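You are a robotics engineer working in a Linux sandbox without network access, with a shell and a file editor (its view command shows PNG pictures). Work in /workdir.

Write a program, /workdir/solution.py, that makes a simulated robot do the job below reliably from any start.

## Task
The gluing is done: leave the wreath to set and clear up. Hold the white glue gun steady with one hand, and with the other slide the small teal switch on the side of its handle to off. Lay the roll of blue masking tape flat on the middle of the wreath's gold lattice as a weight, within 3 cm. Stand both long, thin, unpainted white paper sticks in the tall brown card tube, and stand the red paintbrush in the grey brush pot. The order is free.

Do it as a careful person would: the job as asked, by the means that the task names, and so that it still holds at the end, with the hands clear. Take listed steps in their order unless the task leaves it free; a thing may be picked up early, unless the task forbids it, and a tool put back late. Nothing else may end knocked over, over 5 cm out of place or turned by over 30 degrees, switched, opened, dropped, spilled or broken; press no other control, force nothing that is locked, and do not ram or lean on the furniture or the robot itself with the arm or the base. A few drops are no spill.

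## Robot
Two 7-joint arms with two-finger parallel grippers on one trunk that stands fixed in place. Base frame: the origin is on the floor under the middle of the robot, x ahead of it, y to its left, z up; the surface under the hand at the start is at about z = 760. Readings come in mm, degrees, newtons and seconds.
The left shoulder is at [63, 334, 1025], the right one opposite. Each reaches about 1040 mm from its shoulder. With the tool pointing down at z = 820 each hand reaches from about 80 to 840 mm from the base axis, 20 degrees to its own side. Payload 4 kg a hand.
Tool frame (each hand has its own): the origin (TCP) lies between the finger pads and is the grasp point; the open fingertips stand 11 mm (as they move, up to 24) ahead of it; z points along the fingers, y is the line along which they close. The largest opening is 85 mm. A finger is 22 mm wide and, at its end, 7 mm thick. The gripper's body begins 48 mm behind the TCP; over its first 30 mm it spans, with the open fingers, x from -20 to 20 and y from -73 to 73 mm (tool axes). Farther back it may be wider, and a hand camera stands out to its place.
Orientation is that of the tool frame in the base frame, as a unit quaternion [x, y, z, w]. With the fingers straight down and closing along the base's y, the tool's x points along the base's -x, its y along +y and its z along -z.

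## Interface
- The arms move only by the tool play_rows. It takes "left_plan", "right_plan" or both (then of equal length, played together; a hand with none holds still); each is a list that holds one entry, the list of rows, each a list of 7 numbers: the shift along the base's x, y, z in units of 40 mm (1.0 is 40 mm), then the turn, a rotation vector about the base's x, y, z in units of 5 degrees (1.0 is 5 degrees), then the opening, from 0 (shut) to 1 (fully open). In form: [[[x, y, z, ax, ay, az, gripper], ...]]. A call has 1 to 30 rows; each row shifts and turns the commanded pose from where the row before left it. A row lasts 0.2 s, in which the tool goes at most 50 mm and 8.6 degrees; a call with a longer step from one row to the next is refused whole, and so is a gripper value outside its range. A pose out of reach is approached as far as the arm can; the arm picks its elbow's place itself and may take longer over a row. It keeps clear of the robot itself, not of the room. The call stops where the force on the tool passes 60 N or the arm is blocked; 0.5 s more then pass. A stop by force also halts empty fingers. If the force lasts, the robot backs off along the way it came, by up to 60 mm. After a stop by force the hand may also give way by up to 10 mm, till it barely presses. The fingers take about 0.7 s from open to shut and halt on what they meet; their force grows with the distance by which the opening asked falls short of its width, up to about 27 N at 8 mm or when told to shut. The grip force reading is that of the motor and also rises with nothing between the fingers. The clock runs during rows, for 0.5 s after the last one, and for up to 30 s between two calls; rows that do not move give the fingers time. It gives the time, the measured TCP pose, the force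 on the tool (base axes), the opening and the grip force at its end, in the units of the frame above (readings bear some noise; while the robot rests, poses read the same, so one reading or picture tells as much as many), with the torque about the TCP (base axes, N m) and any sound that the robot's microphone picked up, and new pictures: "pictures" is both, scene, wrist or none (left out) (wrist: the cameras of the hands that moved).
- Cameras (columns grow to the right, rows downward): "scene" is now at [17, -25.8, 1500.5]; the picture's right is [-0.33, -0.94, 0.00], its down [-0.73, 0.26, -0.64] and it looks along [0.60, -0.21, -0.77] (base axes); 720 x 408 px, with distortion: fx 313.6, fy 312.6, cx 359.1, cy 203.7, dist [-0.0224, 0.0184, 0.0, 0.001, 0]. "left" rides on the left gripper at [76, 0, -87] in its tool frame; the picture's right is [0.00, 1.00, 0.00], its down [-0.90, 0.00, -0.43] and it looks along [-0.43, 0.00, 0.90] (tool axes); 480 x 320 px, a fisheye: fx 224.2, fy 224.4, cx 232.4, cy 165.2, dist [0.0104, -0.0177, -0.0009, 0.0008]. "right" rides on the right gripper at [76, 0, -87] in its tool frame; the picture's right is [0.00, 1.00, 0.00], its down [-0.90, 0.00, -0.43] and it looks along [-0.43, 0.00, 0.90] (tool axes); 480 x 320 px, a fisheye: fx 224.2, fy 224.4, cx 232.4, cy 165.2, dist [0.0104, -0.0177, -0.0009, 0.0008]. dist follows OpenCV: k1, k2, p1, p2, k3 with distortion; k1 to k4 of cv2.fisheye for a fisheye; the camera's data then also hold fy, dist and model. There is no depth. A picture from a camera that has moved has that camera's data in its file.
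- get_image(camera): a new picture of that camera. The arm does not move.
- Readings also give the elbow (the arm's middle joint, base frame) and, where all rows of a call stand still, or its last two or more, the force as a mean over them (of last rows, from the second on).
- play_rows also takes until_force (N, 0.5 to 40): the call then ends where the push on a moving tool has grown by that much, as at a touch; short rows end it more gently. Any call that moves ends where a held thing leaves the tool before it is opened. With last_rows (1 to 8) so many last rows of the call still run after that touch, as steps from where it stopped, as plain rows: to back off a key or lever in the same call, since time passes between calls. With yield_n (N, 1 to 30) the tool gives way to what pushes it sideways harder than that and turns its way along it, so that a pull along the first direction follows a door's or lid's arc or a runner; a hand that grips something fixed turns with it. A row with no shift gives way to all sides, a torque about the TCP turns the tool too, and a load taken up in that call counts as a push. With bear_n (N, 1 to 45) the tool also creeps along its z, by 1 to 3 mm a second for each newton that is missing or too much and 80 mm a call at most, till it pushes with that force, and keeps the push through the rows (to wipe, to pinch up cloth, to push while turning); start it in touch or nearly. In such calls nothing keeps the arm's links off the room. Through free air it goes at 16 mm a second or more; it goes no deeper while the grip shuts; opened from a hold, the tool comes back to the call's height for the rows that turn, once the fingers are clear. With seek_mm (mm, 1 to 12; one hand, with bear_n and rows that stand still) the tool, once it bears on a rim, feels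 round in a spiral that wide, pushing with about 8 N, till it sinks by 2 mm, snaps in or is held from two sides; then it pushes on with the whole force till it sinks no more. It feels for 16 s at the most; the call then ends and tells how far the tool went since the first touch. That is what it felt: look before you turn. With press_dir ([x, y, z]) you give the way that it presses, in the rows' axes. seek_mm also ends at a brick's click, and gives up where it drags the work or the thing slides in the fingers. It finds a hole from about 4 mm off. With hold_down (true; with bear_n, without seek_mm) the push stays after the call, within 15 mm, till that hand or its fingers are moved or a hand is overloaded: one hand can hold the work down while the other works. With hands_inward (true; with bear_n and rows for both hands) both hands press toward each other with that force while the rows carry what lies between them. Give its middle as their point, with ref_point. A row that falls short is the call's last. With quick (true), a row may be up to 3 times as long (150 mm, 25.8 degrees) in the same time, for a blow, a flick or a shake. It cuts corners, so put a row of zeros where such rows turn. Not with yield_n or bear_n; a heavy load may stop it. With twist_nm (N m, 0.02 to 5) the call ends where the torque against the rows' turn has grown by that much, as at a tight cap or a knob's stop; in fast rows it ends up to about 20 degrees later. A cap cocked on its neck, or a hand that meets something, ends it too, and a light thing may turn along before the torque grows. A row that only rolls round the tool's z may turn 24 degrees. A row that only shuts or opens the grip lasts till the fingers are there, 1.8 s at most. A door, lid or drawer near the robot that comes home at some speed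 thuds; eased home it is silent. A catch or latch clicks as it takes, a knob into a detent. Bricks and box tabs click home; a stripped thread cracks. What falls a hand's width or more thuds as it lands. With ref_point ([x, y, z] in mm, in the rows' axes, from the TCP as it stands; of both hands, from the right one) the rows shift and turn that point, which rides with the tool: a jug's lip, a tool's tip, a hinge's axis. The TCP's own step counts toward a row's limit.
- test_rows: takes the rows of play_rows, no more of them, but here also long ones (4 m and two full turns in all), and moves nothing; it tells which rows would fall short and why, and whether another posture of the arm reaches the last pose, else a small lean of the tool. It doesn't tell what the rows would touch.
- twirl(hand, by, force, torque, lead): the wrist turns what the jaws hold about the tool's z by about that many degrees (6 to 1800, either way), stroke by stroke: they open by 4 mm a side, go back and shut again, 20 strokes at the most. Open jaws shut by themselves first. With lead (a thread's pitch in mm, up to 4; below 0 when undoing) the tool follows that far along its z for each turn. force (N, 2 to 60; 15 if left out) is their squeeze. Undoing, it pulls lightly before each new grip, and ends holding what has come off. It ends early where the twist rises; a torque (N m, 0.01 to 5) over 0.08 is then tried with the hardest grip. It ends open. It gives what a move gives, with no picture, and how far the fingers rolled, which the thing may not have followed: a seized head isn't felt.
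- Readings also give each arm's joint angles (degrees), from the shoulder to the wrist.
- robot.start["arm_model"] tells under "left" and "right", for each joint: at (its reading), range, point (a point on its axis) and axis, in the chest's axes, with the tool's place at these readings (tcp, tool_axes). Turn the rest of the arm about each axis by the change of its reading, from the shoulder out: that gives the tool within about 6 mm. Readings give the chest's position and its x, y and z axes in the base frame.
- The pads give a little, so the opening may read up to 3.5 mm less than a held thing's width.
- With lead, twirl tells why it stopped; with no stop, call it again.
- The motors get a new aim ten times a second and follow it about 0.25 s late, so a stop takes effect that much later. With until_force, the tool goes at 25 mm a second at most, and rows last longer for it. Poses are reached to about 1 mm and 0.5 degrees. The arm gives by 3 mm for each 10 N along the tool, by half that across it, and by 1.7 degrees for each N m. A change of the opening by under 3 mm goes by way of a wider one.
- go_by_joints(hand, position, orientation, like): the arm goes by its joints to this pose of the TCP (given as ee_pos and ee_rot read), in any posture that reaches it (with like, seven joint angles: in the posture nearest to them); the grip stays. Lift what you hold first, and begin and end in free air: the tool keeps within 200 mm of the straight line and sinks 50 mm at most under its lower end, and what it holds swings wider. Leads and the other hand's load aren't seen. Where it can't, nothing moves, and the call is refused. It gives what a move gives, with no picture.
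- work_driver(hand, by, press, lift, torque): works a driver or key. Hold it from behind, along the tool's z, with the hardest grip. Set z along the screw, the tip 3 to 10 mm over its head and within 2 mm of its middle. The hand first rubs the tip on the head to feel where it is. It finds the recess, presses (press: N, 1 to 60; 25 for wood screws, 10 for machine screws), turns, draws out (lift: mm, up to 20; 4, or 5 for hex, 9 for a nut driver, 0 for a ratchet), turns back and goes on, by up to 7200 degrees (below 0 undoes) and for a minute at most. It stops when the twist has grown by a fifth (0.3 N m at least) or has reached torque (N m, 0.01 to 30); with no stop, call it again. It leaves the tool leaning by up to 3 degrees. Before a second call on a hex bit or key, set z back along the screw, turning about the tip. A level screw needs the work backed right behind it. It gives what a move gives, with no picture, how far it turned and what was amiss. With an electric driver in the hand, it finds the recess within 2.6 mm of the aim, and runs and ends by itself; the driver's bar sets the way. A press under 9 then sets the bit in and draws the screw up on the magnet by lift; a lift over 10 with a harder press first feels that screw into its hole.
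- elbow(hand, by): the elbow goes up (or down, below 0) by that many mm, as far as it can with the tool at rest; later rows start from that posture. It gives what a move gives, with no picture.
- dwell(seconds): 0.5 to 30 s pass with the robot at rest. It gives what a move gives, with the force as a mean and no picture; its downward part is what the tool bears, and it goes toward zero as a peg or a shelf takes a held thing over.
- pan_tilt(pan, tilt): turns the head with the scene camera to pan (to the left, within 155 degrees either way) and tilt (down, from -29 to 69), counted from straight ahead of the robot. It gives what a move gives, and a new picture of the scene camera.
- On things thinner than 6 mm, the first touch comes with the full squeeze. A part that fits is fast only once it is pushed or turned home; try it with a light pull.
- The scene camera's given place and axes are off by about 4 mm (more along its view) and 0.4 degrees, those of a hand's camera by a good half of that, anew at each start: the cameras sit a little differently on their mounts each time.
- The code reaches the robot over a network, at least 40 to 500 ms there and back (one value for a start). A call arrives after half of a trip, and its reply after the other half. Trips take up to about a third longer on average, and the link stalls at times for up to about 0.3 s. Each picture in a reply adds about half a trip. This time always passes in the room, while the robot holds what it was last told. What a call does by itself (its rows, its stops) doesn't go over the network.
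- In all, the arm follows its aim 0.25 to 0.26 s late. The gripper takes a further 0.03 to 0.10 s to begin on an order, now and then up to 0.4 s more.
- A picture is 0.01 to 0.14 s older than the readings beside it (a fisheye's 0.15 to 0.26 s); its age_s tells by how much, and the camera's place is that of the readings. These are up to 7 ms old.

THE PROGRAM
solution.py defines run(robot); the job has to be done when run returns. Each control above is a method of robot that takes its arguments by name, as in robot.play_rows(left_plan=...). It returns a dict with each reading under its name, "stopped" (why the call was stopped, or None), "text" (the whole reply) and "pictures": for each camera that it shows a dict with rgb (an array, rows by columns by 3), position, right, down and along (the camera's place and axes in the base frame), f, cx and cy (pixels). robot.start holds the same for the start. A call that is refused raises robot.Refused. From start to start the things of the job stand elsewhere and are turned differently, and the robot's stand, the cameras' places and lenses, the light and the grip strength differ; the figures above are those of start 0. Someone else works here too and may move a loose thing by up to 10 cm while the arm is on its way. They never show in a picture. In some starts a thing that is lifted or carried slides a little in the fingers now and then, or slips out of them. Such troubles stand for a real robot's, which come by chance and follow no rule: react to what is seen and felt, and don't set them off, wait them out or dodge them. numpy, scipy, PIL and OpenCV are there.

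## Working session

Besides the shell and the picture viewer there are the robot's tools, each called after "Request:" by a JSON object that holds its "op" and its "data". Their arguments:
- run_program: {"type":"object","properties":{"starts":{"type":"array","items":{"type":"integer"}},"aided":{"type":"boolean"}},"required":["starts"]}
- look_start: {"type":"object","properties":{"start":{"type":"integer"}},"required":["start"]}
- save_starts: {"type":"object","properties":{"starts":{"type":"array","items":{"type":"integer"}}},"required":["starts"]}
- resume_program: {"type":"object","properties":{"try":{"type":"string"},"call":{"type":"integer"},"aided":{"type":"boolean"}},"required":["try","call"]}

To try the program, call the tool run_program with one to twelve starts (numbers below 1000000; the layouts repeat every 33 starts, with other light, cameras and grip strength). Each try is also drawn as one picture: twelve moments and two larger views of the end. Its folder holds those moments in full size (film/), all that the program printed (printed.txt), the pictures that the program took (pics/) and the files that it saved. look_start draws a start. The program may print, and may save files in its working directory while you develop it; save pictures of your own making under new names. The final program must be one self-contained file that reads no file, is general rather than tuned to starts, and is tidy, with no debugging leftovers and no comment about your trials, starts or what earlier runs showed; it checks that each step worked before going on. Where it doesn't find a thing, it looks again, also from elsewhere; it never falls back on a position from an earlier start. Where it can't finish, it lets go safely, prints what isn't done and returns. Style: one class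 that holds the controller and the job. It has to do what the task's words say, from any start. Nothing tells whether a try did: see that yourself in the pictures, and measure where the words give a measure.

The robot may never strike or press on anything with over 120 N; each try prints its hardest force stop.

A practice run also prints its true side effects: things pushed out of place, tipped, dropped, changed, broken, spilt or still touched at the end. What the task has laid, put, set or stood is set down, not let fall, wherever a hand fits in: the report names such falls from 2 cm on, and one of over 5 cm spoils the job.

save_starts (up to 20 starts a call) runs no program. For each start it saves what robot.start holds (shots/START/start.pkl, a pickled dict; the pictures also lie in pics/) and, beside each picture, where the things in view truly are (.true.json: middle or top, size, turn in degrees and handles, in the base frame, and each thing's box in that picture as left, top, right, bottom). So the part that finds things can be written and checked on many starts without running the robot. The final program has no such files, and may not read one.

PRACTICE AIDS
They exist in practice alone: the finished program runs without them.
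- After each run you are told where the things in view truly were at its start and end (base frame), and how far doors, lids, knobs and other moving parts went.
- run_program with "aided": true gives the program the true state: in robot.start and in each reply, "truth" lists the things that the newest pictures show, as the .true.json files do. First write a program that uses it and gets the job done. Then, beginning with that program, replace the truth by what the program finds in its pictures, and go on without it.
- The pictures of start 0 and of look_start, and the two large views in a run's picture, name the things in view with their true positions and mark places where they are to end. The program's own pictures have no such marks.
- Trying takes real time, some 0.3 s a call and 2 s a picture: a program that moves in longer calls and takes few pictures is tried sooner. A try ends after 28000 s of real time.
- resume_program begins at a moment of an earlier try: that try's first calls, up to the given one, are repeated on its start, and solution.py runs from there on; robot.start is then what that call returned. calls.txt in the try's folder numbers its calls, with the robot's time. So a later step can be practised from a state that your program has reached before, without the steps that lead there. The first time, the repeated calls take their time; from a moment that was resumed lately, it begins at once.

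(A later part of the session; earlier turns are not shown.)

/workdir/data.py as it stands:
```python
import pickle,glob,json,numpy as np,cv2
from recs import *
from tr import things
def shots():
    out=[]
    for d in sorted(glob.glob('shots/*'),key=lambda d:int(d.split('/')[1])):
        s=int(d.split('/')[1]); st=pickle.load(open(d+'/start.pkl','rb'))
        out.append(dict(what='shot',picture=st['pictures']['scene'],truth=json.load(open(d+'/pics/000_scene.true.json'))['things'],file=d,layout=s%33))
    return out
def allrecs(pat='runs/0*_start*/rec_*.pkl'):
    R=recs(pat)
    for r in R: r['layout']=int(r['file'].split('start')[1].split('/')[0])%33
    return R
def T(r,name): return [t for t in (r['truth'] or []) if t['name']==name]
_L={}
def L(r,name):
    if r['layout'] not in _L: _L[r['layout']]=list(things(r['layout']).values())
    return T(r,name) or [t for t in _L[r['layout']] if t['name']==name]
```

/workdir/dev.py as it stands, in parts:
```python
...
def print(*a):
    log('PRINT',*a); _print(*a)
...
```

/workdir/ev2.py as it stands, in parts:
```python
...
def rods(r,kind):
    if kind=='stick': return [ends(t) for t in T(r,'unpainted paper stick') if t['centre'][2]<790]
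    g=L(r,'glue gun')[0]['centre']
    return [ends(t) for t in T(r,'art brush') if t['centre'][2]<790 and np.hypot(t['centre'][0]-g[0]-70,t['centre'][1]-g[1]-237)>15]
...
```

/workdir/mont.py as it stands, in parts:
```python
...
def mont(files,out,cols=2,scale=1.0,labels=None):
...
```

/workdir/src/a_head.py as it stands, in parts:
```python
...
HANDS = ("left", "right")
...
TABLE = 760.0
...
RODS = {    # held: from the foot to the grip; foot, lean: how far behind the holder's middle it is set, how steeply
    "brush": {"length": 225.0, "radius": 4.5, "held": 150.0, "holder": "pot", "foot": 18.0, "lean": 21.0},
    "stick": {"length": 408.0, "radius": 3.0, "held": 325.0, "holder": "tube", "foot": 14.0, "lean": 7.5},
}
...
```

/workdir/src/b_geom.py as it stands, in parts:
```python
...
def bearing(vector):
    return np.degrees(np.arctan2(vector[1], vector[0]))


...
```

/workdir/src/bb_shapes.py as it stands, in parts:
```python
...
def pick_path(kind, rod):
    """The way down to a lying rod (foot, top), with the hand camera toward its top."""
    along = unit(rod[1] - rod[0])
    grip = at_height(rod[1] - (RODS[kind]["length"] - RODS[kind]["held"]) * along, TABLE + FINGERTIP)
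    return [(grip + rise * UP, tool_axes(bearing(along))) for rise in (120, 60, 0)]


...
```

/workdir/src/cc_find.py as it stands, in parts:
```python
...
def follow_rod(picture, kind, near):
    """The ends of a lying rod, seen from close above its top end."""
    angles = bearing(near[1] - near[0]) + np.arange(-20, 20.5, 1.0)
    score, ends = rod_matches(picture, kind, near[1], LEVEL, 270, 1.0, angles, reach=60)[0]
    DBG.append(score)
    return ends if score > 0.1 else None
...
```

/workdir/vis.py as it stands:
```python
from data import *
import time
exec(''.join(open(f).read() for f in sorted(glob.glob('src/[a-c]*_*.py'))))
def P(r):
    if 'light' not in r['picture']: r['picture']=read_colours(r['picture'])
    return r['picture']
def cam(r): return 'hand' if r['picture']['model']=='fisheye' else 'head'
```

```bash
cd /workdir && cat > ev3.py <<'EOF'
from ev2 import *
rng=np.random.default_rng(0)
for kind in ('brush','stick'):
  o={'hover':[],'down':[]}
  for r in allrecs(sys.argv[1] if len(sys.argv)>1 else 'runs/00[78]_start*/rec_*.pkl'):
    if r['what']!=kind: continue
    p=r['picture']; h=min(HANDS,key=lambda h:np.linalg.norm(r['poses'][h][0]-p['position'])); X,A=r['poses'][h]
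    c=rods(r,kind); 
    if kind=='stick': c+= [e[::-1] for e in c]
    if not c: print('no truth',r['file']); continue
    nominal=np.array([X+A[:,0]*(k-RODS[kind]['held']) for k in (0,RODS[kind]['length'])]); nominal[:,2]=TABLE+RODS[kind]['radius']
    t=min(c,key=lambda e:np.linalg.norm(e-nominal))
    near=nominal+[*rng.normal(0,12,2),0]; near[0,:2]+=rng.normal(0,15,2)
    t0=time.time(); e=follow_rod(P(r),kind,near); dt=time.time()-t0
    k='hover' if X[2]>830 else 'down'
    if e is None: print('none',r['file'],DBG[-1]); continue
    g=(pick_path(kind,e)[-1][0]-pick_path(kind,t)[-1][0])@A
    v=[g[0],g[1],(bearing(e[1]-e[0])-bearing(t[1]-t[0])+180)%360-180,DBG[-1],dt]
    o[k].append(v)
    if abs(g[0])>8 or abs(g[1])>4 or abs(v[2])>2.5: print('  ',k,r['file'],np.round(v,2),(t[1]-nominal[1]).round())
  for k,v in o.items():
    v=np.array(v); print(kind,k,len(v),'mean',v.mean(0).round(2),'sd',v.std(0).round(2),'minq',v[:,3].min().round(2))
EOF
python3 ev3.py
```

```text
   down runs/007_start1/rec_029_brush.pkl [-0.78  4.07  0.63  1.28  0.51] [-0. -1.  0.]
   down runs/008_start1/rec_020_brush.pkl [-1.21  4.39  1.27  1.28  0.44] [ 1. -1.  0.]
none runs/008_start18/rec_020_brush.pkl 0.01591471
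   down runs/008_start31/rec_020_brush.pkl [-29.91  -4.97   1.93   0.93   0.4 ] [-18. -97.   0.]
brush hover 14 mean [-3.11 -1.03 -0.05  1.46  0.47] sd [1.29 2.13 0.46 0.03 0.04] minq 1.38
brush down 13 mean [-2.87 -0.83  0.05  1.36  0.47] sd [7.84 2.71 0.81 0.15 0.04] minq 0.93
   down runs/007_start1/rec_038_stick.pkl [5.7  8.76 9.87 0.32 0.56] [0. 0. 0.]
   down runs/007_start1/rec_048_stick.pkl [ 5.12 -4.23 -0.38  0.31  0.59] [-0. -1.  0.]
   down runs/007_start2/rec_039_stick.pkl [11.94 -1.82 -0.83  0.34  0.6 ] [-0. -0.  0.]
   hover runs/007_start3/rec_028_stick.pkl [25.81  5.97 -1.75  0.58  0.55] [-0. -0.  0.]
   down runs/008_start1/rec_029_stick.pkl [6.57 8.95 9.74 0.35 0.57] [-1.  0.  0.]
   down runs/008_start14/rec_029_stick.pkl [10.82 -1.97  0.96  0.37  0.56] [ 1. -0.  0.]
   hover runs/008_start14/rec_038_stick.pkl [11.38  1.32 -0.81  0.59  0.59] [ 0. -0.  0.]
   down runs/008_start14/rec_039_stick.pkl [27.03  2.18 -0.41  0.38  0.61] [-0. -0.  0.]
   down runs/008_start16/rec_039_stick.pkl [26.82  0.05  0.51  0.33  0.58] [-1. -0.  0.]
   down runs/008_start16/rec_049_stick.pkl [10.37 13.09 10.68  0.32  0.55] [-1. -0.  0.]
   down runs/008_start18/rec_031_stick.pkl [ 30.95 -68.75  -6.33   0.38   0.56] [-0.  0.  0.]
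   hover runs/008_start18/rec_040_stick.pkl [ 9.54 -0.31  0.02  0.59  0.58] [0. 0. 0.]
   down runs/008_start19/rec_029_stick.pkl [10.69 -0.16  1.08  0.32  0.56] [0. 0. 0.]
   down runs/008_start24/rec_050_stick.pkl [10.11 -0.85  1.46  0.36  0.54] [-0.  0.  0.]
   down runs/008_start31/rec_031_stick.pkl [ 40.55 -88.93  -6.17   0.44   0.6 ] [-0. -2.  0.]
   hover runs/008_start31/rec_040_stick.pkl [ 6.53 -5.79  1.97  0.67  0.61] [ 0. -0.  0.]
   down runs/008_start31/rec_041_stick.pkl [ 6.63 -5.39  1.46  0.37  0.58] [-1.  1.  0.]
   down runs/008_start9/rec_029_stick.pkl [  5.64 -16.89  -8.92   0.35   0.62] [-0. -0.  0.]
   down runs/008_start9/rec_039_stick.pkl [ 10.98 -16.95  -9.24   0.31   0.59] [-1. -0.  0.]
stick hover 25 mean [ 6.35 -0.4  -0.03  0.6   0.57] sd [4.6  2.24 0.92 0.05 0.02] minq 0.48
stick down 25 mean [10.91 -6.94  0.08  0.34  0.57] sd [ 9.52 22.29  4.77  0.04  0.02] minq 0.24
```

```bash
cd /workdir && cat > t1.py <<'EOF'
from vis import *; from mont import mont
ims=[];Lb=[]
for w in ('stick','lifted','held stick'):
  n=0
  for r in allrecs('runs/008_start*/rec_*.pkl'):
    if r['what']!=w or cam(r)!='hand': continue
    h=min(HANDS,key=lambda h:np.linalg.norm(r['poses'][h][0]-r['picture']['position']))
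    if w=='stick' and r['poses'][h][0][2]>800: continue
    if w=='lifted' and not 4<r['widths'][h]<7: continue
    n+=1
    if n<=12: ims.append(bgr(r)[:260,175:295]); Lb.append(r['file'].split('start')[1].split('/')[0])
mont(ims,'v/g.png',12,1.0,labels=Lb)
EOF
python3 t1.py
```

```text
(no output)
```

View /workdir/v/g.png

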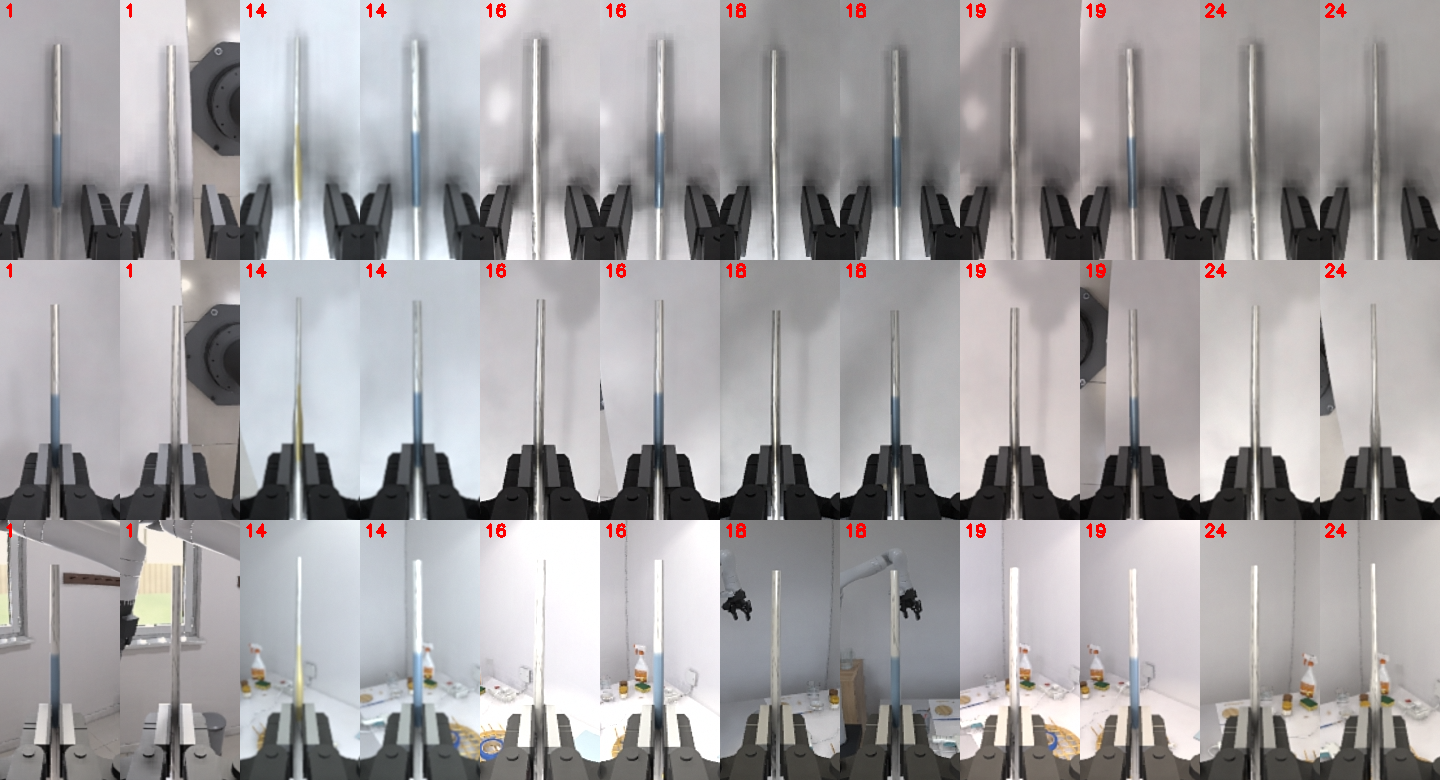

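```bash
cd /workdir && wc -l src/*.py dev.py aided.py && cat src/a_head.py src/b_geom.py src/bb_shapes.py
```

```text
   53 src/a_head.py
  115 src/b_geom.py
   64 src/bb_shapes.py
  154 src/c_vision.py
   86 src/cc_find.py
  226 src/d_ctrl.py
  325 src/e_job.py
   52 dev.py
   27 aided.py
 1102 total
"""Clear up after gluing a wreath: switch the glue gun off, weight the lattice with the tape,
stand the red brush in its pot and the two paper sticks in the card tube.

Lengths are in mm and angles in degrees, in the robot's base frame. A pose is a pair of a position
and a matrix whose columns are the tool's axes.
"""
import cv2
import numpy as np
from scipy import ndimage, optimize
from scipy.spatial import distance
from scipy.spatial.transform import Rotation

HANDS = ("left", "right")
UP = np.array([0.0, 0.0, 1.0])
LEVEL = np.eye(3)[:2]
TABLE = 760.0

# The arms and hands.
UPPER_ARM, FOREARM, WRIST_TO_TCP = 421.0, 314.4, 309.5
FULL_OPENING = 85.0
FINGERTIP = 24.0                      # how far the shut fingertips stand ahead of the TCP
FINGER_WIDTH = 22.0
HAND_CAMERA = np.array([76.0, 0.0, -87.0])
LINK_BALLS = [(1, 3, 7, 54.0), (3, 5, 6, 52.0), (5, 6, 3, 48.0)]    # joint, joint, balls, radius
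HAND_BALLS = np.array([                                             # x, y, z, radius in the tool frame
    [0, 0, -108, 44], [0, 20, -66, 24], [0, -20, -66, 24], [78, 0, -92, 24], [-46, 0, -92, 31],
    [55, 25, -155, 30], [55, -25, -155, 30]], float)
NO_BALLS = np.empty((0, 4))
JOINT_MARGIN = 6.0

LEG_LIMITS = np.array([35, 30, 45, 35, 60, 45, 100.0])               # the most a joint turns in one leg
TRAVEL_GAP = 35.0
SIDE_LIMIT, FRONT_LIMIT = 950.0, 1050.0
HEAD = np.array([0.0, 0.0, 1500.0])
TRUNK_BALLS = np.array([[0, 0, z, 60] for z in range(760, 1440, 50)] + [[*HEAD, 140]], float)

# The things of the job.
SWITCH_TOP, HANDLE_TOP = TABLE + 34.5, TABLE + 30.5
SWITCH_TRAVEL = 7.0
HANDLE_GRIP = np.array([-71.0, 16.0, TABLE + 23])     # from the switch, in the gun's frame
HANDLE_BEARING = -13.0                                # up the handle, in the gun's frame
NOZZLE = np.array([[32.0, -98.0, TABLE + 19], [31.0, -122.0, TABLE + 19]])
TAPE_OUTER, TAPE_INNER, TAPE_HEIGHT = 56.0, 38.0, 25.0
LATTICE_TOP, WREATH_RADIUS = TABLE + 28, 158.5
HOLDER_RADIUS = 40.0
HOLDER_HEIGHT = {"tube": 220.0, "pot": 98.0}
ROD_DEPTH = 20.5                                      # how far ahead of the TCP a held rod lies
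RODS = {    # held: from the foot to the grip; foot, lean: how far behind the holder's middle it is set, how steeply
    "brush": {"length": 225.0, "radius": 4.5, "held": 150.0, "holder": "pot", "foot": 18.0, "lean": 21.0},
    "stick": {"length": 408.0, "radius": 3.0, "held": 325.0, "holder": "tube", "foot": 14.0, "lean": 7.5},
}
TINTS = {"tan": (0.16, -0.33), "blue": (-0.25, 0.36), "teal": (-0.26, 0.02), "red": (0.42, -0.02)}   # log r/g, log b/g
REACH = ((150.0, 1100.0), (-820.0, 820.0))

# ---------------------------------------------------------------- geometry

def unit(vector):
    return vector / np.linalg.norm(vector, axis=-1, keepdims=True)


def heading(angle):
    """The level unit vector at this angle from the base's x."""
    return np.array([np.cos(np.radians(angle)), np.sin(np.radians(angle)), 0.0])


def bearing(vector):
    return np.degrees(np.arctan2(vector[1], vector[0]))


def turn(axis, angle):
    return Rotation.from_rotvec(np.radians(angle) * np.asarray(axis, float)).as_matrix()


def at_height(point, z):
    return np.array([point[0], point[1], z], float)


def tool_axes(camera_side, lean=0.0):
    """Fingers down, the hand camera toward camera_side; then the fingers lean toward that side."""
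    x = heading(camera_side)
    y = np.cross(-UP, x)
    return turn(y, lean) @ np.column_stack([x, y, -UP])


def shifted(pose, shift):
    return pose[0] + shift, pose[1]


def finger_balls(opening):
    """Balls over both fingers and their links, which draw back as they open."""
    share = opening / FULL_OPENING
    tip, half = FINGERTIP - 13 * share ** 3, opening / 2
    joint, knuckle = np.array([half + 20, tip - 51]), np.array([51 + 7 * share, -63 - 24 * share])
    outline = [(half + 2, tip - 11, 13), (half + 7, tip - 32, 15), (*joint, 16), (*(joint + knuckle) / 2, 16),
               (*knuckle, 16)]
    return np.array([[0, side * y, z, radius] for side in (1, -1) for y, z, radius in outline])


def rod_balls(start, end, radius):
    count = int(np.linalg.norm(end - start) / radius) + 2
    return np.column_stack([np.linspace(start, end, count), np.full(count, radius)])


def cross_matrix(v):
    return np.array([[0, -v[2], v[1]], [v[2], 0, -v[0]], [-v[1], v[0], 0]])


def forward(arm, joints):
    """For rows of joint angles: each joint's point and axis, the TCP and the tool's axes."""
    joints = np.atleast_2d(joints)
    spin = np.tile(np.eye(3), (len(joints), 1, 1))
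    shift = np.tile(arm["chest"], (len(joints), 1))
    points, axes = [], []
    for point, axis, angle in zip(arm["point"], unit(arm["axis"]), np.radians(joints - arm["at"]).T):
        points.append(spin @ point + shift)
        axes.append(spin @ axis)
        k = cross_matrix(axis)
        spin = spin @ (np.eye(3) + np.sin(angle)[:, None, None] * k + (1 - np.cos(angle))[:, None, None] * (k @ k))
        shift = points[-1] - spin @ point
    return np.stack(points, 1), np.stack(axes, 1), spin @ arm["tcp"] + shift, spin @ arm["tool_axes"].T


def converge(arm, joints, position, axes, rounds=6):
    """Take rows of joint angles to their poses by the least motion; also tells which got there."""
    for done in range(rounds + 1):
        points, hinges, tcp, tool = forward(arm, joints)
        twist = Rotation.from_matrix(axes @ tool.transpose(0, 2, 1)).as_rotvec()
        error = np.hstack([(position - tcp) / 300, twist])
        if done == rounds:
            return joints, np.linalg.norm(error, axis=1) < 0.003
        jacobian = np.concatenate([np.cross(hinges, tcp[:, None] - points) / 300, hinges], 2)
        normal = jacobian.transpose(0, 2, 1) @ jacobian + 1e-3 * np.eye(6)
        step = np.degrees(jacobian @ np.linalg.solve(normal, error[..., None]))[..., 0]
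        joints = joints + step / np.maximum(1, np.abs(step).max(1, keepdims=True) / 20)


def postures(arm, pose):
    """Rough joint angles for a pose, for elbows all the way from inward over up to outward."""
    points, hinges, _, straight_tool = (part[0] for part in forward(arm, np.zeros(7)))
    sense = np.sign(hinges.sum(1))
    span = pose[0] - WRIST_TO_TCP * pose[1][:, 2] - points[1]
    length = np.linalg.norm(span)
    if not 250 < length < UPPER_ARM + FOREARM - 4:
        return np.empty((0, 7))
    along = (UPPER_ARM ** 2 - FOREARM ** 2 + length ** 2) / (2 * length)
    side = unit(np.cross(span, UP))
    swivel = np.radians(np.arange(-82.0, 83.0, 15.0))[:, None]
    out = np.cos(swivel) * unit(np.cross(side, span)) + np.sin(swivel) * side
    elbow = along * unit(span) + np.sqrt(UPPER_ARM ** 2 - along ** 2) * out
    upper, fore = unit(elbow), unit(span - elbow)
    hinge = unit(np.cross(upper, fore))
    upper_frame, fore_frame = (np.stack([np.cross(hinge, link), hinge, link], 2) for link in (upper, fore))
    wrist = fore_frame.transpose(0, 2, 1) @ pose[1] @ straight_tool.T
    joints = np.column_stack([Rotation.from_matrix(upper_frame).as_euler("ZYZ", degrees=True),
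                              np.degrees(np.arccos((upper * fore).sum(1))),
                              Rotation.from_matrix(wrist).as_euler("ZYZ", degrees=True)])
    flipped = joints * [1, 1, 1, 1, 1, -1, 1] + [0, 0, 0, 0, 180, 0, 180]
    return (np.vstack([joints, flipped]) * sense + 180) % 360 - 180


def arm_balls(arm, joints, carried):
    """Balls that cover the arm's links, then those carried in the tool frame: centres and radii."""
    points, _, tcp, tool = forward(arm, joints)
    centres = [np.linspace(points[:, a], points[:, b], count + 1, axis=1)[:, 1:] for a, b, count, _ in LINK_BALLS]
    centres.append(tcp[:, None] + carried[:, :3] @ tool.transpose(0, 2, 1))
    radii = [np.full(count, radius) for _, _, count, radius in LINK_BALLS] + [carried[:, 3]]
    return np.concatenate(centres, 1), np.concatenate(radii)



def on_gun(gun, spot):
    """A spot given in the gun's frame: from the switch toward the barrel, away from the nozzle, and its z."""
    return at_height(gun["switch"], 0) + turn(UP, gun["angle"]) @ spot


def handle_path(gun, flip, lean, roll):
    """The way to a grip on the end of the gun's handle, leaning and rolled away from the other hand."""
    up_handle = gun["angle"] + HANDLE_BEARING
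    axes = turn(heading(up_handle), -roll) @ tool_axes(up_handle + 180 * flip, -lean if flip else lean)
    return [(on_gun(gun, HANDLE_GRIP) - back * axes[:, 2], axes) for back in (110, 50, 0)]


def switch_path(gun, skew, lean):
    """The way of the shut fingertips' lower edge to just above the handle, and on over the switch."""
    axes = tool_axes(gun["angle"] + 90 - skew, lean)
    return [(on_gun(gun, [0, along, SWITCH_TOP + 6]) - axes @ [-FINGER_WIDTH / 2, 0, FINGERTIP + back], axes)
            for along, back in ((-10, 65), (-10, 0), (8, 0))]

def tape_pinch(centre, facing, lean, side):
    """The pose that pinches the wall of the roll lying on centre, on its left (side 1) or right (-1)."""
    axes = tool_axes(facing, lean)
    wall = (TAPE_OUTER + TAPE_INNER) / 2 - 2
    lowest_edge = centre + 5 * UP + side * wall * heading(facing + 90) + (lean - 38) / 2.5 * heading(facing)
    return lowest_edge - axes @ [-FINGER_WIDTH / 2, 0, FINGERTIP], axes


def pick_path(kind, rod):
    """The way down to a lying rod (foot, top), with the hand camera toward its top."""
    along = unit(rod[1] - rod[0])
    grip = at_height(rod[1] - (RODS[kind]["length"] - RODS[kind]["held"]) * along, TABLE + FINGERTIP)
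    return [(grip + rise * UP, tool_axes(bearing(along))) for rise in (120, 60, 0)]


def stand_path(kind, centre, facing, hold, others):
    """The way of a held rod into its holder, ending with the hand drawn back.

    hold tells how far from its foot the rod is gripped and by how much it has swung in the fingers.
    The rod goes in upright, beside any that is there already, and is then leaned away from the hand.
    """
    spec, depth = RODS[kind], HOLDER_HEIGHT[RODS[kind]["holder"]]
    if others:
        aside = heading(others[0] + 90)
        entry = centre + 14 * aside * (-1 if aside @ heading(facing) > 0 else 1)
        foot, last_lean = entry, spec["lean"] / 2
    else:
        entry, foot, last_lean = centre, centre - spec["foot"] * heading(facing), spec["lean"]
    path = []
    for spot, rise, lean in ((entry, depth + 45, 0), (entry, depth / 2 + 30, 0), (entry, 45, 0),
                             (foot, 30, last_lean), (foot, 0, last_lean)):
        along_rod = tool_axes(facing, 90 - lean)[:, 0]
        axes = tool_axes(facing, 90 - lean + hold[1])
        path.append((spot + rise * UP + hold[0] * along_rod - ROD_DEPTH * axes[:, 2], axes))
    return path + [shifted(path[-1], 25 * UP - 70 * heading(facing))]


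def resting_rod(kind, centre, facing):
    """Both ends of the part of a rod that stands out of its holder, leaning toward facing."""
    spec = RODS[kind]
    foot = centre - (spec["foot"] + 6) * heading(facing)
    rim = centre + (HOLDER_RADIUS - 6) * heading(facing) + HOLDER_HEIGHT[spec["holder"]] * UP
    return rim, foot + spec["length"] * unit(rim - foot)
```

```bash
cd /workdir && cat src/c_vision.py src/cc_find.py
```

```text
# ---------------------------------------------------------------- reading pictures

def project(picture, points):
    """The pixels at which a picture shows these points."""
    offsets = points - np.asarray(picture["position"])
    x, y, z = (offsets @ np.asarray(picture[axis]) for axis in ("right", "down", "along"))
    k = picture["dist"]
    if picture["model"] == "fisheye":
        radius = np.hypot(x, y) + 1e-9
        angle = np.minimum(np.arctan2(radius, z), 1.5)
        scale = angle * np.polyval([*k[::-1], 1], angle ** 2) / radius
        u, v = x * scale, y * scale
    else:
        x, y = (np.clip(part / np.maximum(z, 1), -1.6, 1.6) for part in (x, y))
        square = x * x + y * y
        scale = np.polyval([k[4], k[1], k[0], 1], square)
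        u = x * scale + 2 * k[2] * x * y + k[3] * (square + 2 * x * x)
        v = y * scale + 2 * k[3] * x * y + k[2] * (square + 2 * y * y)
    return picture["f"] * u + picture["cx"], picture["fy"] * v + picture["cy"]


def read_colours(picture):
    """Adds layers to a picture: its lightness and colourfulness (logarithms) and its tints (0 to 1)."""
    logs = np.log(picture["rgb"].astype(np.float32) + 10)
    light = logs.mean(2)
    chroma = logs[..., [0, 2]] - logs[..., [1]]
    chroma -= np.median(chroma[(light >= np.percentile(light, 40)) & (light <= np.percentile(light, 80))], 0)
    colour = np.linalg.norm(chroma, axis=2)
    layers = {"light": light, "colour": colour}
    for name, (red, blue) in TINTS.items():
        along, across = chroma @ [red, blue], np.abs(chroma @ [blue, -red])
        layers[name] = np.clip((along - 1.3 * across) / (red ** 2 + blue ** 2), 0, 1)
    return {**picture, **layers}


def sample(picture, layer, points):
    """A layer's values at these points; NaN where they are out of view."""
    columns, rows = project(picture, points)
    return ndimage.map_coordinates(picture[layer], [rows, columns], order=1, cval=np.nan)


def best_fit(score, *spans, rounds=3):
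    """Search a grid over these spans, then ever finer ones round its best point. Gives that and its score."""
    for _ in range(rounds + 1):
        grid = np.stack(np.meshgrid(*spans, indexing="ij"), -1).reshape(-1, len(spans))
        scores = np.concatenate([score(part) for part in np.array_split(grid, len(grid) // 2000 + 1)])
        best = grid[np.argmax(scores)]
        spans = [value + (span[1] - span[0]) * np.linspace(-1, 1, 7) for value, span in zip(best, spans)]
    return best, scores.max()


def search_spans(near, reach, step):
    """Spans of x and y round a place, or over the whole table where there is none."""
    if near is None:
        return [np.arange(low, high, step) for low, high in REACH]
    return [value + np.arange(-reach, reach + 1, step) for value in near[:2]]


def edge_score(picture, layer, points, normals, margins, contrast):
    """For rows of points on an edge, how well a layer falls off across it by this contrast."""
    falls = [sample(picture, layer, points - margin * normals) - sample(picture, layer, points + margin * normals)
             for margin in margins]
    return np.nan_to_num(np.clip(np.array(falls) / contrast, -0.5, 1)).mean((0, 2))


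def circle(centres, radius, count=24):
    """Points on a level circle round each centre, and their outward normals."""
    normals = np.array([heading(angle) for angle in np.arange(count) * 360 / count])
    return centres[:, None] + radius * normals, normals


def outline(picture, centres, radius, height):
    """Points on the outline of a cylinder that stands on each centre, and their outward normals."""
    away = unit((centres - picture["position"]) * [1, 1, 0])[:, None]
    side = np.cross(UP, away)
    walls = int(height / 25)
    angles = np.radians([*np.arange(-75, 76, 15), *np.arange(105, 256, 15), *[90] * walls, *[270] * walls])[:, None]
    rises = np.array([height] * 11 + [0] * 11 + [*(np.arange(walls) + 0.5) / walls * height] * 2)[:, None]
    normals = np.cos(angles) * away + np.sin(angles) * side
    return centres[:, None] + radius * normals + rises * UP, normals


def on_level(places, z):
    return np.column_stack([places[:, :2], np.full(len(places), z)])


def peaks(values, apart, least):
    """The indices of the local maxima above least, the highest first."""
    found = np.argwhere((values == ndimage.maximum_filter(values, apart)) & (values > least))
    return found[np.argsort(-values[tuple(found.T)])]


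def mean_along(values, first, last):
    """For each row, the mean of the rows that lie from first to last beyond it."""
    total = np.cumsum(values, 0)
    low, high = (np.clip(np.arange(len(values)) + round(end), 0, len(values) - 1) for end in (first, last))
    return (total[high] - total[low]) / (round(last) - round(first))


def beside(values, gap):
    return np.roll(values, round(gap), 1), np.roll(values, -round(gap), 1)


def thin(values, gap):
    """By how much each value stands out from those to its left and right."""
    return values - sum(beside(values, gap)) / 2


def brush_look(step, red, tan):
    """How well a brush fits that ends at each place: a red handle, a bare ferrule, brown bristles."""
    red, tan = thin(red, 14 / step), thin(tan, 14 / step)
    parts = [(red, -195, -56, 0.8), (red, -86, -56, 0.3), (np.abs(red), -52, 10, -0.8), (tan, -30, -3, 0.5)]
    return sum(weight * mean_along(layer, first / step, last / step) for layer, first, last, weight in parts)


def stick_look(step, light, colour):
    """How well a stick fits that ends at each place: a fine colourless line with the same ground on both sides."""
    across = np.ones((1, int(7 / step) * 2 + 1), np.uint8)
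    fine = cv2.morphologyEx(light, cv2.MORPH_CLOSE, across) - cv2.morphologyEx(light, cv2.MORPH_OPEN, across)
    fine = np.clip(cv2.GaussianBlur(fine, (0, 0), 2 / step) / FINE, 0, 1) * np.clip(2 - colour / 0.1, 0, 1)
    line = thin(fine, 14 / step)
    more = np.maximum(line, 0)
    parts = [(line, -408, 0, 0.8), (line, -40, 0, 0.2), (more, 4, 50, -0.35), (more, -458, -412, -0.35)]
    border = mean_along(np.clip(np.subtract(*beside(light, 9 / step)), -0.12, 0.12), -408 / step, 0)
    return sum(weight * mean_along(layer, first / step, last / step) for layer, first, last, weight in parts) \
        - BORDER * np.abs(border)
FINE=0.06; BORDER=4


def rod_matches(picture, kind, origin, plane, size, step, angles, reach=np.inf, bounds=None):
    """Match a rod in a plane (two unit rows) round origin, within bounds of x and y, its top end within reach.

    Gives (score, ends) for the best matches, the best first; the ends are its foot and its top.
    """
    look, names = (brush_look, ("red", "tan")) if kind == "brush" else (stick_look, ("light", "colour"))
    count = int(size / step)
    offsets = np.moveaxis(np.mgrid[-count:count + 1, -count:count + 1] * step, 0, -1)
    points = origin + offsets @ plane
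    inside = bounds is None or np.all((points[..., :2] > bounds[:, 0]) & (points[..., :2] < bounds[:, 1]), axis=2)
    views = [np.nan_to_num(sample(picture, name, points)).astype(np.float32) * inside for name in names]
    within_reach = np.linalg.norm(offsets, axis=2) < reach
    matches = []
    for angle in angles:
        spin = cv2.getRotationMatrix2D((count, count), -float(angle), 1)
        score = look(step, *(cv2.warpAffine(view, spin, view.shape) for view in views)) * within_reach
        along, across = heading(angle)[:2] @ plane, heading(angle + 90)[:2] @ plane
        for _ in range(3):
            row, column = np.unravel_index(np.argmax(score), score.shape)
            top = origin + offsets[row, column] @ [along, across]
            matches.append((score[row, column], np.array([top - RODS[kind]["length"] * along, top])))
            score[:, max(0, column - round(12 / step)):column + round(12 / step)] = 0
    return sorted(matches, key=lambda match: -match[0])


# ---------------------------------------------------------------- finding things
# Each finder gives None where it isn't sure. near is where the thing was seen last.

def find_holder(picture, holder, near=None):
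    """The middle of the foot of the brown tube or of the grey pot."""
    height = HOLDER_HEIGHT[holder]

    def score(places):
        centres = on_level(places, TABLE)
        points, normals = outline(picture, centres, HOLDER_RADIUS, height)
        if holder == "tube":
            return edge_score(picture, "tan", points, normals, (3, 7), 0.8)
        inside = np.nan_to_num(sample(picture, "colour", points - 12 * normals), nan=1)
        return edge_score(picture, "light", points, normals, (3, 7), -0.17) - 2.5 * np.median(inside, axis=1)

    place, quality = best_fit(score, *search_spans(near, 120, 7))
    DBG.append(quality)
    return at_height(place, TABLE) if quality > 0.45 else None


def find_wreath(picture, near=None):
    """The middle of the lattice's top, from both edges of the card ring."""
    def score(places):
        centres = on_level(places, LATTICE_TOP)
        outer, inner = (edge_score(picture, "tan", *circle(centres, radius, 40), (3, 7, 12), contrast)
                        for radius, contrast in ((WREATH_RADIUS, 0.8), (WREATH_RADIUS - 26, -0.8)))
        return outer + inner / 2

    place, quality = best_fit(score, *search_spans(near, 120, 10))
    DBG.append(quality)
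    return at_height(place, LATTICE_TOP) if quality > 0.33 else None


def find_tape(picture, wreath, near=None):
    """The middle of the roll's underside, on the table or on the wreath."""
    def resting(places):
        on_wreath = np.linalg.norm(places[:, :2] - wreath[:2], axis=1) < WREATH_RADIUS
        return np.column_stack([places, np.where(on_wreath, LATTICE_TOP, TABLE)])

    def score(places):
        centres = resting(places)
        outer = edge_score(picture, "blue", *outline(picture, centres, TAPE_OUTER, TAPE_HEIGHT), (2, 6), 0.7)
        inner = edge_score(picture, "blue", *circle(centres + TAPE_HEIGHT * UP, TAPE_INNER + 3), (2, 6), -0.7)
        return (outer + inner) / 2

    place, quality = best_fit(score, *search_spans(near, 120, 6))
    DBG.append(quality)
    return resting(place[None])[0] if quality > 0.4 else None


def find_table(picture):
    """The bounds of x and y of the table top within the arms' reach; beyond an edge the picture is darker."""
    def edge(outward, first, last, along):
        places = np.arange(first, last, 2.0)
        points = places[:, None, None] * outward + along[:, None] * np.abs(np.cross(UP, outward)) + TABLE * UP
        light = sample(picture, "light", points)
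        found = peaks(np.percentile(np.nan_to_num(light[:-4] - light[4:]), 30, axis=1), 9, 0.1)
        return places[found.min() + 1] if len(found) else last

    (near, far), (right, left) = REACH
    near = -edge(heading(180), -450, -near, np.arange(-450.0, 451.0, 10))
    along = near + np.arange(20.0, 500.0, 10)
    return np.array([[near, far], [-edge(heading(-90), 500, -right, along), edge(heading(90), 500, left, along)]])


def find_rods(picture, kind, table):
    """The ends (foot, top) of each such rod that lies on the table."""
    origin = at_height(table.mean(1), TABLE + RODS[kind]["radius"])
    angles = np.arange(0, 180, 1.25) if kind == "stick" else np.arange(0, 360, 3.0)
    rods = []
    for score, ends in rod_matches(picture, kind, origin, LEVEL, 870, 3.0, angles, bounds=table):
        spots = np.linspace(*ends, 40)
        is_new = all(np.mean(distance.cdist(spots, np.linspace(*rod, 80)).min(1) < 15) < 0.35 for rod in rods)
        if is_new and len(DBG)<4: DBG.append(score); rods.append(ends)
    return rods


def follow_rod(picture, kind, near):
    """The ends of a lying rod, seen from close above its top end."""
    angles = bearing(near[1] - near[0]) + np.arange(-20, 20.5, 1.0)
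    score, ends = rod_matches(picture, kind, near[1], LEVEL, 270, 1.0, angles, reach=60)[0]
    DBG.append(score)
    return ends if score > 0.1 else None
DBG=[]
```

```bash
cd /workdir && cat src/d_ctrl.py
```

```text
class WreathJob:
    """The controller of both arms and the head, and the job that they do."""

    def __init__(self, robot):
        self.robot = robot
        self.state = dict(robot.start)
        chest = np.array(self.state["chest position"], float)
        self.arms = {hand: {"chest": chest, **{key: np.array(value, float) for key, value in model.items()}}
                     for hand, model in self.state["arm_model"].items()}
        self.opening = {hand: FULL_OPENING for hand in HANDS}
        self.load = {hand: NO_BALLS for hand in HANDS}             # balls round what a hand holds
        self.obstacles = {}                                        # name: balls round a tall thing
        self.floor = TABLE + 220                                   # until the table has been looked at
        self.random = np.random.default_rng(0)
        self.resting = set()                                       # the hands that are out of the way
        self.overview = None                                       # the newest picture of the whole table
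        self.holders = {}                                          # tube, pot: where it stands
        self.taken_at = {}                                         # hand: the pose in which it took its load
        self.stood = {kind: [] for kind in RODS}                   # for each rod in its holder, where it leans to

    # ------------------------------------------------------------ controller

    def call(self, control, **arguments):
        reply = getattr(self.robot, control)(**arguments)
        self.state.update(reply)
        return reply

    def pose(self, hand):
        return (np.array(self.state[hand + "_ee_pos"], float),
                Rotation.from_quat(self.state[hand + "_ee_rot"]).as_matrix())

    def joints(self, hand):
        return np.array(self.state[hand + "_joint angles"], float)

    def width(self, hand):
        return self.state[hand + "_gripper_width"]

    def play(self, hand, shift=(0, 0, 0), spin=(0, 0, 0), speed=150.0, rows=1, **options):
        """Shift and turn the tool evenly, at this speed in mm/s. Tells why it stopped, or None."""
        shift, spin = np.asarray(shift, float), np.asarray(spin, float)
        rows = max(rows, int(np.ceil(max(np.linalg.norm(shift) / (0.2 * speed), np.linalg.norm(spin) / 5))))
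        row = [*map(float, shift / rows / 40), *map(float, spin / rows / 5), self.opening[hand] / FULL_OPENING]
        for first in range(0, rows, 30):
            reply = self.call("play_rows", **{hand + "_plan": [[row] * min(30, rows - first)]}, **options)
            if reply["stopped"]:
                return reply["stopped"]
        return None

    def move(self, hand, pose, **options):
        """Go straight to a pose. Tells why the tool stopped, or None."""
        position, axes = self.pose(hand)
        spin = Rotation.from_matrix(pose[1] @ axes.T).as_rotvec(degrees=True)
        return self.play(hand, pose[0] - position, spin, **options)

    def grip(self, hand, opening):
        """Set the fingers and give them time; tells the width that they came to."""
        self.opening[hand] = opening
        self.play(hand, rows=3)
        return self.width(hand)

    def photo(self, camera):
        if camera != "scene":
            self.call("dwell", seconds=0.5)
        return self.call("get_image", camera=camera)["pictures"][camera]

    def head_photo(self, target):
        offset = target - HEAD
        tilt = np.degrees(np.arctan2(-offset[2], np.hypot(*offset[:2])))
        self.call("pan_tilt", pan=float(bearing(offset)), tilt=float(np.clip(tilt, -25, 68)))
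        return self.photo("scene")

    # ------------------------------------------------------------ planning

    def carried(self, hand):
        return np.vstack([HAND_BALLS, finger_balls(self.opening[hand]), self.load[hand]])

    def gaps(self, hand, centres, radii, ignore=(), other_joints=None):
        """How far these balls are from the tall things, the trunk and the other arm."""
        other = HANDS[hand == "left"]
        other_joints = self.joints(other) if other_joints is None else other_joints
        other_centres, other_radii = arm_balls(self.arms[other], other_joints, self.carried(other))
        fixed = np.vstack([TRUNK_BALLS, np.column_stack([other_centres[0], other_radii])]
                          + [balls for name, balls in self.obstacles.items() if name not in ignore])
        points = centres.reshape(-1, 3)
        nearest = (distance.cdist(points, fixed[:, :3]) - fixed[:, 3]).min(1)
        for holder, centre in self.holders.items():
            if holder not in ignore:
                beside = np.linalg.norm(points[:, :2] - centre[:2], axis=1) - HOLDER_RADIUS
                above = points[:, 2] - centre[2] - HOLDER_HEIGHT[holder]
                nearest = np.minimum(nearest, np.hypot(np.maximum(beside, 0), np.maximum(above, 0)) - 3)
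        return nearest.reshape(len(centres), -1) - radii

    def link_clearance(self, hand, joints):
        return self.gaps(hand, *arm_balls(self.arms[hand], joints, NO_BALLS)).min(1)

    def clearance(self, hand, joints, carried=None, floor=None, **scene):
        """For rows of joint angles, the least gap of the arm and what it carries to anything else."""
        carried = self.carried(hand) if carried is None else carried
        centres, radii = arm_balls(self.arms[hand], joints, carried)
        bounds = [centres[..., 2] - (self.floor if floor is None else floor),
                  SIDE_LIMIT - np.abs(centres[..., 1]), FRONT_LIMIT - centres[..., 0]]
        outer = np.minimum(self.gaps(hand, centres, radii, **scene), np.min(bounds, 0) - radii).min(1)
        own, tool = slice(0, LINK_BALLS[0][2] + 2), slice(-len(carried), None)
        apart = np.linalg.norm(centres[:, own, None] - centres[:, None, tool], axis=3)
        return np.minimum(outer, (apart - radii[own, None] - radii[tool]).min((1, 2)))

    def joint_room(self, hand, joints):
        low, high = self.arms[hand]["range"].T
        return np.minimum(joints - low, high - joints).min(1)

    def hidden_share(self, hand, joints, spots):
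        """For rows of joint angles, the share of these spots that the arm hides from the head camera."""
        centres, radii = arm_balls(self.arms[hand], joints, HAND_BALLS)
        rays, offsets = spots - HEAD, centres - HEAD
        along = np.clip(offsets @ rays.T / (rays ** 2).sum(1), 0, 1)
        misses = np.linalg.norm(offsets[:, :, None] - along[..., None] * rays, axis=3)
        return (misses < radii[:, None] + 25).any(1).mean(1)

    def best_posture(self, hand, paths, penalties=None, start=None, watch=None, **scene):
        """Choose among tool paths (lists of poses, as many in each) and the postures to begin them in.

        Gives the cost, the path's index and the first and last joint angles, or None. The spots in watch
        should stay in the head camera's view at the first pose.
        """
        arm = self.arms[hand]
        seeds = [postures(arm, path[0]) for path in paths]
        owner = np.repeat(np.arange(len(paths)), [len(seed) for seed in seeds])
        joints = first = np.vstack(seeds)
        room, gap = np.full((2, len(joints)), np.inf)
        for stage in range(len(paths[0])):
            if not len(joints):
                return None
            position, axes = (np.array([path[stage][part] for path in paths])[owner] for part in (0, 1))
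            joints, reached = converge(arm, joints, position, axes)
            first = first if stage else joints
            room = np.minimum(room, self.joint_room(hand, joints))
            gap = np.minimum(gap, self.clearance(hand, joints, **scene))
            keep = reached & (room > JOINT_MARGIN) & (gap > 0)
            joints, first, owner, room, gap = joints[keep], first[keep], owner[keep], room[keep], gap[keep]
        if not len(joints):
            return None
        travel = np.linalg.norm(first - (self.joints(hand) if start is None else start), axis=1)
        cost = travel / 130 + np.abs(joints - first).max(1) / 60
        cost += 3 * np.exp(-(room - JOINT_MARGIN) / 10) + 4 * np.exp(-gap / 20) + 6 * np.exp(-gap / 6)
        cost += 2 * np.exp(-np.abs(first[:, 5]) / 12) + 1.5 * (first[:, 5] < 0)     # a straight or flipped wrist
        cost += 2 * np.exp(-(self.link_clearance(hand, first) - 30) / 35)
        if penalties is not None:
            cost += np.asarray(penalties)[owner]
        if watch is not None:
            cost += 12 * self.hidden_share(hand, first, watch)
        best = np.argmin(cost)
        return cost[best], owner[best], first[best], joints[best]

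    def route(self, hand, goal):
        """Joint angles to pass on a clear way to the goal, found by trying detours of growing size."""
        start = self.joints(hand)
        ends = self.clearance(hand, np.array([start, goal]))

        def clear(corners):
            joints = np.vstack([np.linspace(a, b, int(np.abs(b - a).max() / 3) + 2)
                                for a, b in zip(corners, corners[1:])])
            needed = [gap - 4 + 0.7 * np.abs(joints - end).max(1) for gap, end in zip(ends, (start, goal))]
            return np.all(self.clearance(hand, joints) > np.minimum(TRAVEL_GAP, np.minimum(*needed)))

        if clear([start, goal]):
            return [goal]
        low, high = self.arms[hand]["range"].T
        for count, spread in ((1, 12), (1, 25), (2, 20), (1, 45), (2, 35), (3, 30), (2, 55), (3, 50)):
            shares = np.sort(self.random.uniform(0, 1, (400, count, 1)), 1)
            vias = start + shares * (goal - start) + self.random.normal(0, spread, (400, count, 7))
            vias = np.clip(vias, low + JOINT_MARGIN, high - JOINT_MARGIN)
            vias = vias[self.clearance(hand, vias.reshape(-1, 7)).reshape(-1, count).min(1) > TRAVEL_GAP]
            ways = [np.vstack([start, via, goal]) for via in vias]
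            for way in sorted(ways, key=lambda way: np.linalg.norm(np.diff(way, axis=0), axis=1).sum())[:80]:
                if clear(way):
                    return list(way[1:])
        raise RuntimeError(f"no clear way for the {hand} arm")

    def travel(self, hand, goal):
        """Take the arm through free air to these joint angles, in short legs."""
        self.resting.discard(hand)
        corners = self.route(hand, goal)
        for _ in range(30):
            way = corners[0] - self.joints(hand)
            legs = int(np.max(np.abs(way) / LEG_LIMITS)) + 1
            joints = self.joints(hand) + way / legs
            _, _, tcp, tool = forward(self.arms[hand], joints)
            reply = self.call("go_by_joints", hand=hand, position=tcp[0].tolist(), like=joints.tolist(),
                              orientation=Rotation.from_matrix(tool[0]).as_quat().tolist())
            if reply["stopped"]:
                raise RuntimeError(f"the {hand} arm was stopped: {reply['stopped']}")
            if legs == 1:
                corners.pop(0)
            if not corners:
                return
            if np.abs(self.joints(hand) - joints).max() > 12:
                corners = self.route(hand, goal)
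        raise RuntimeError(f"the {hand} arm doesn't get where it should")

    def reach(self, hand, paths, penalties=None, **scene):
        """Travel to the beginning of the best of these tool paths, and tell which that is."""
        choice = self.best_posture(hand, paths, penalties, **scene)
        if choice is None:
            raise RuntimeError(f"the {hand} arm has no posture for its next step")
        self.travel(hand, choice[2])
        return choice[1]

    def rest(self):
        """Hold the hands high and to their sides, out of the head camera's view of the table."""
        for hand, side in sorted(zip(HANDS, (1, -1)), key=lambda entry: entry[0] == "left"):
            if hand not in self.resting:
                self.reach(hand, [[(np.array([420.0, side * 620.0, 1270.0]), tool_axes(camera_side, lean))]
                                  for camera_side in range(0, 360, 45) for lean in (-20, 0, 20)])
                self.resting.add(hand)

    def touch(self, hand, shift, force=2.0, speed=15.0):
        """Go on by this shift until something is felt; tells whether it was."""
        return self.play(hand, shift, speed=speed, until_force=force) is not None

    def glide(self, hand, pose, **options):
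        """Go straight to a pose, where nothing should be in the way."""
        stopped = self.move(hand, pose, **options)
        if stopped:
            raise RuntimeError(f"the {hand} hand was stopped: {stopped}")
```

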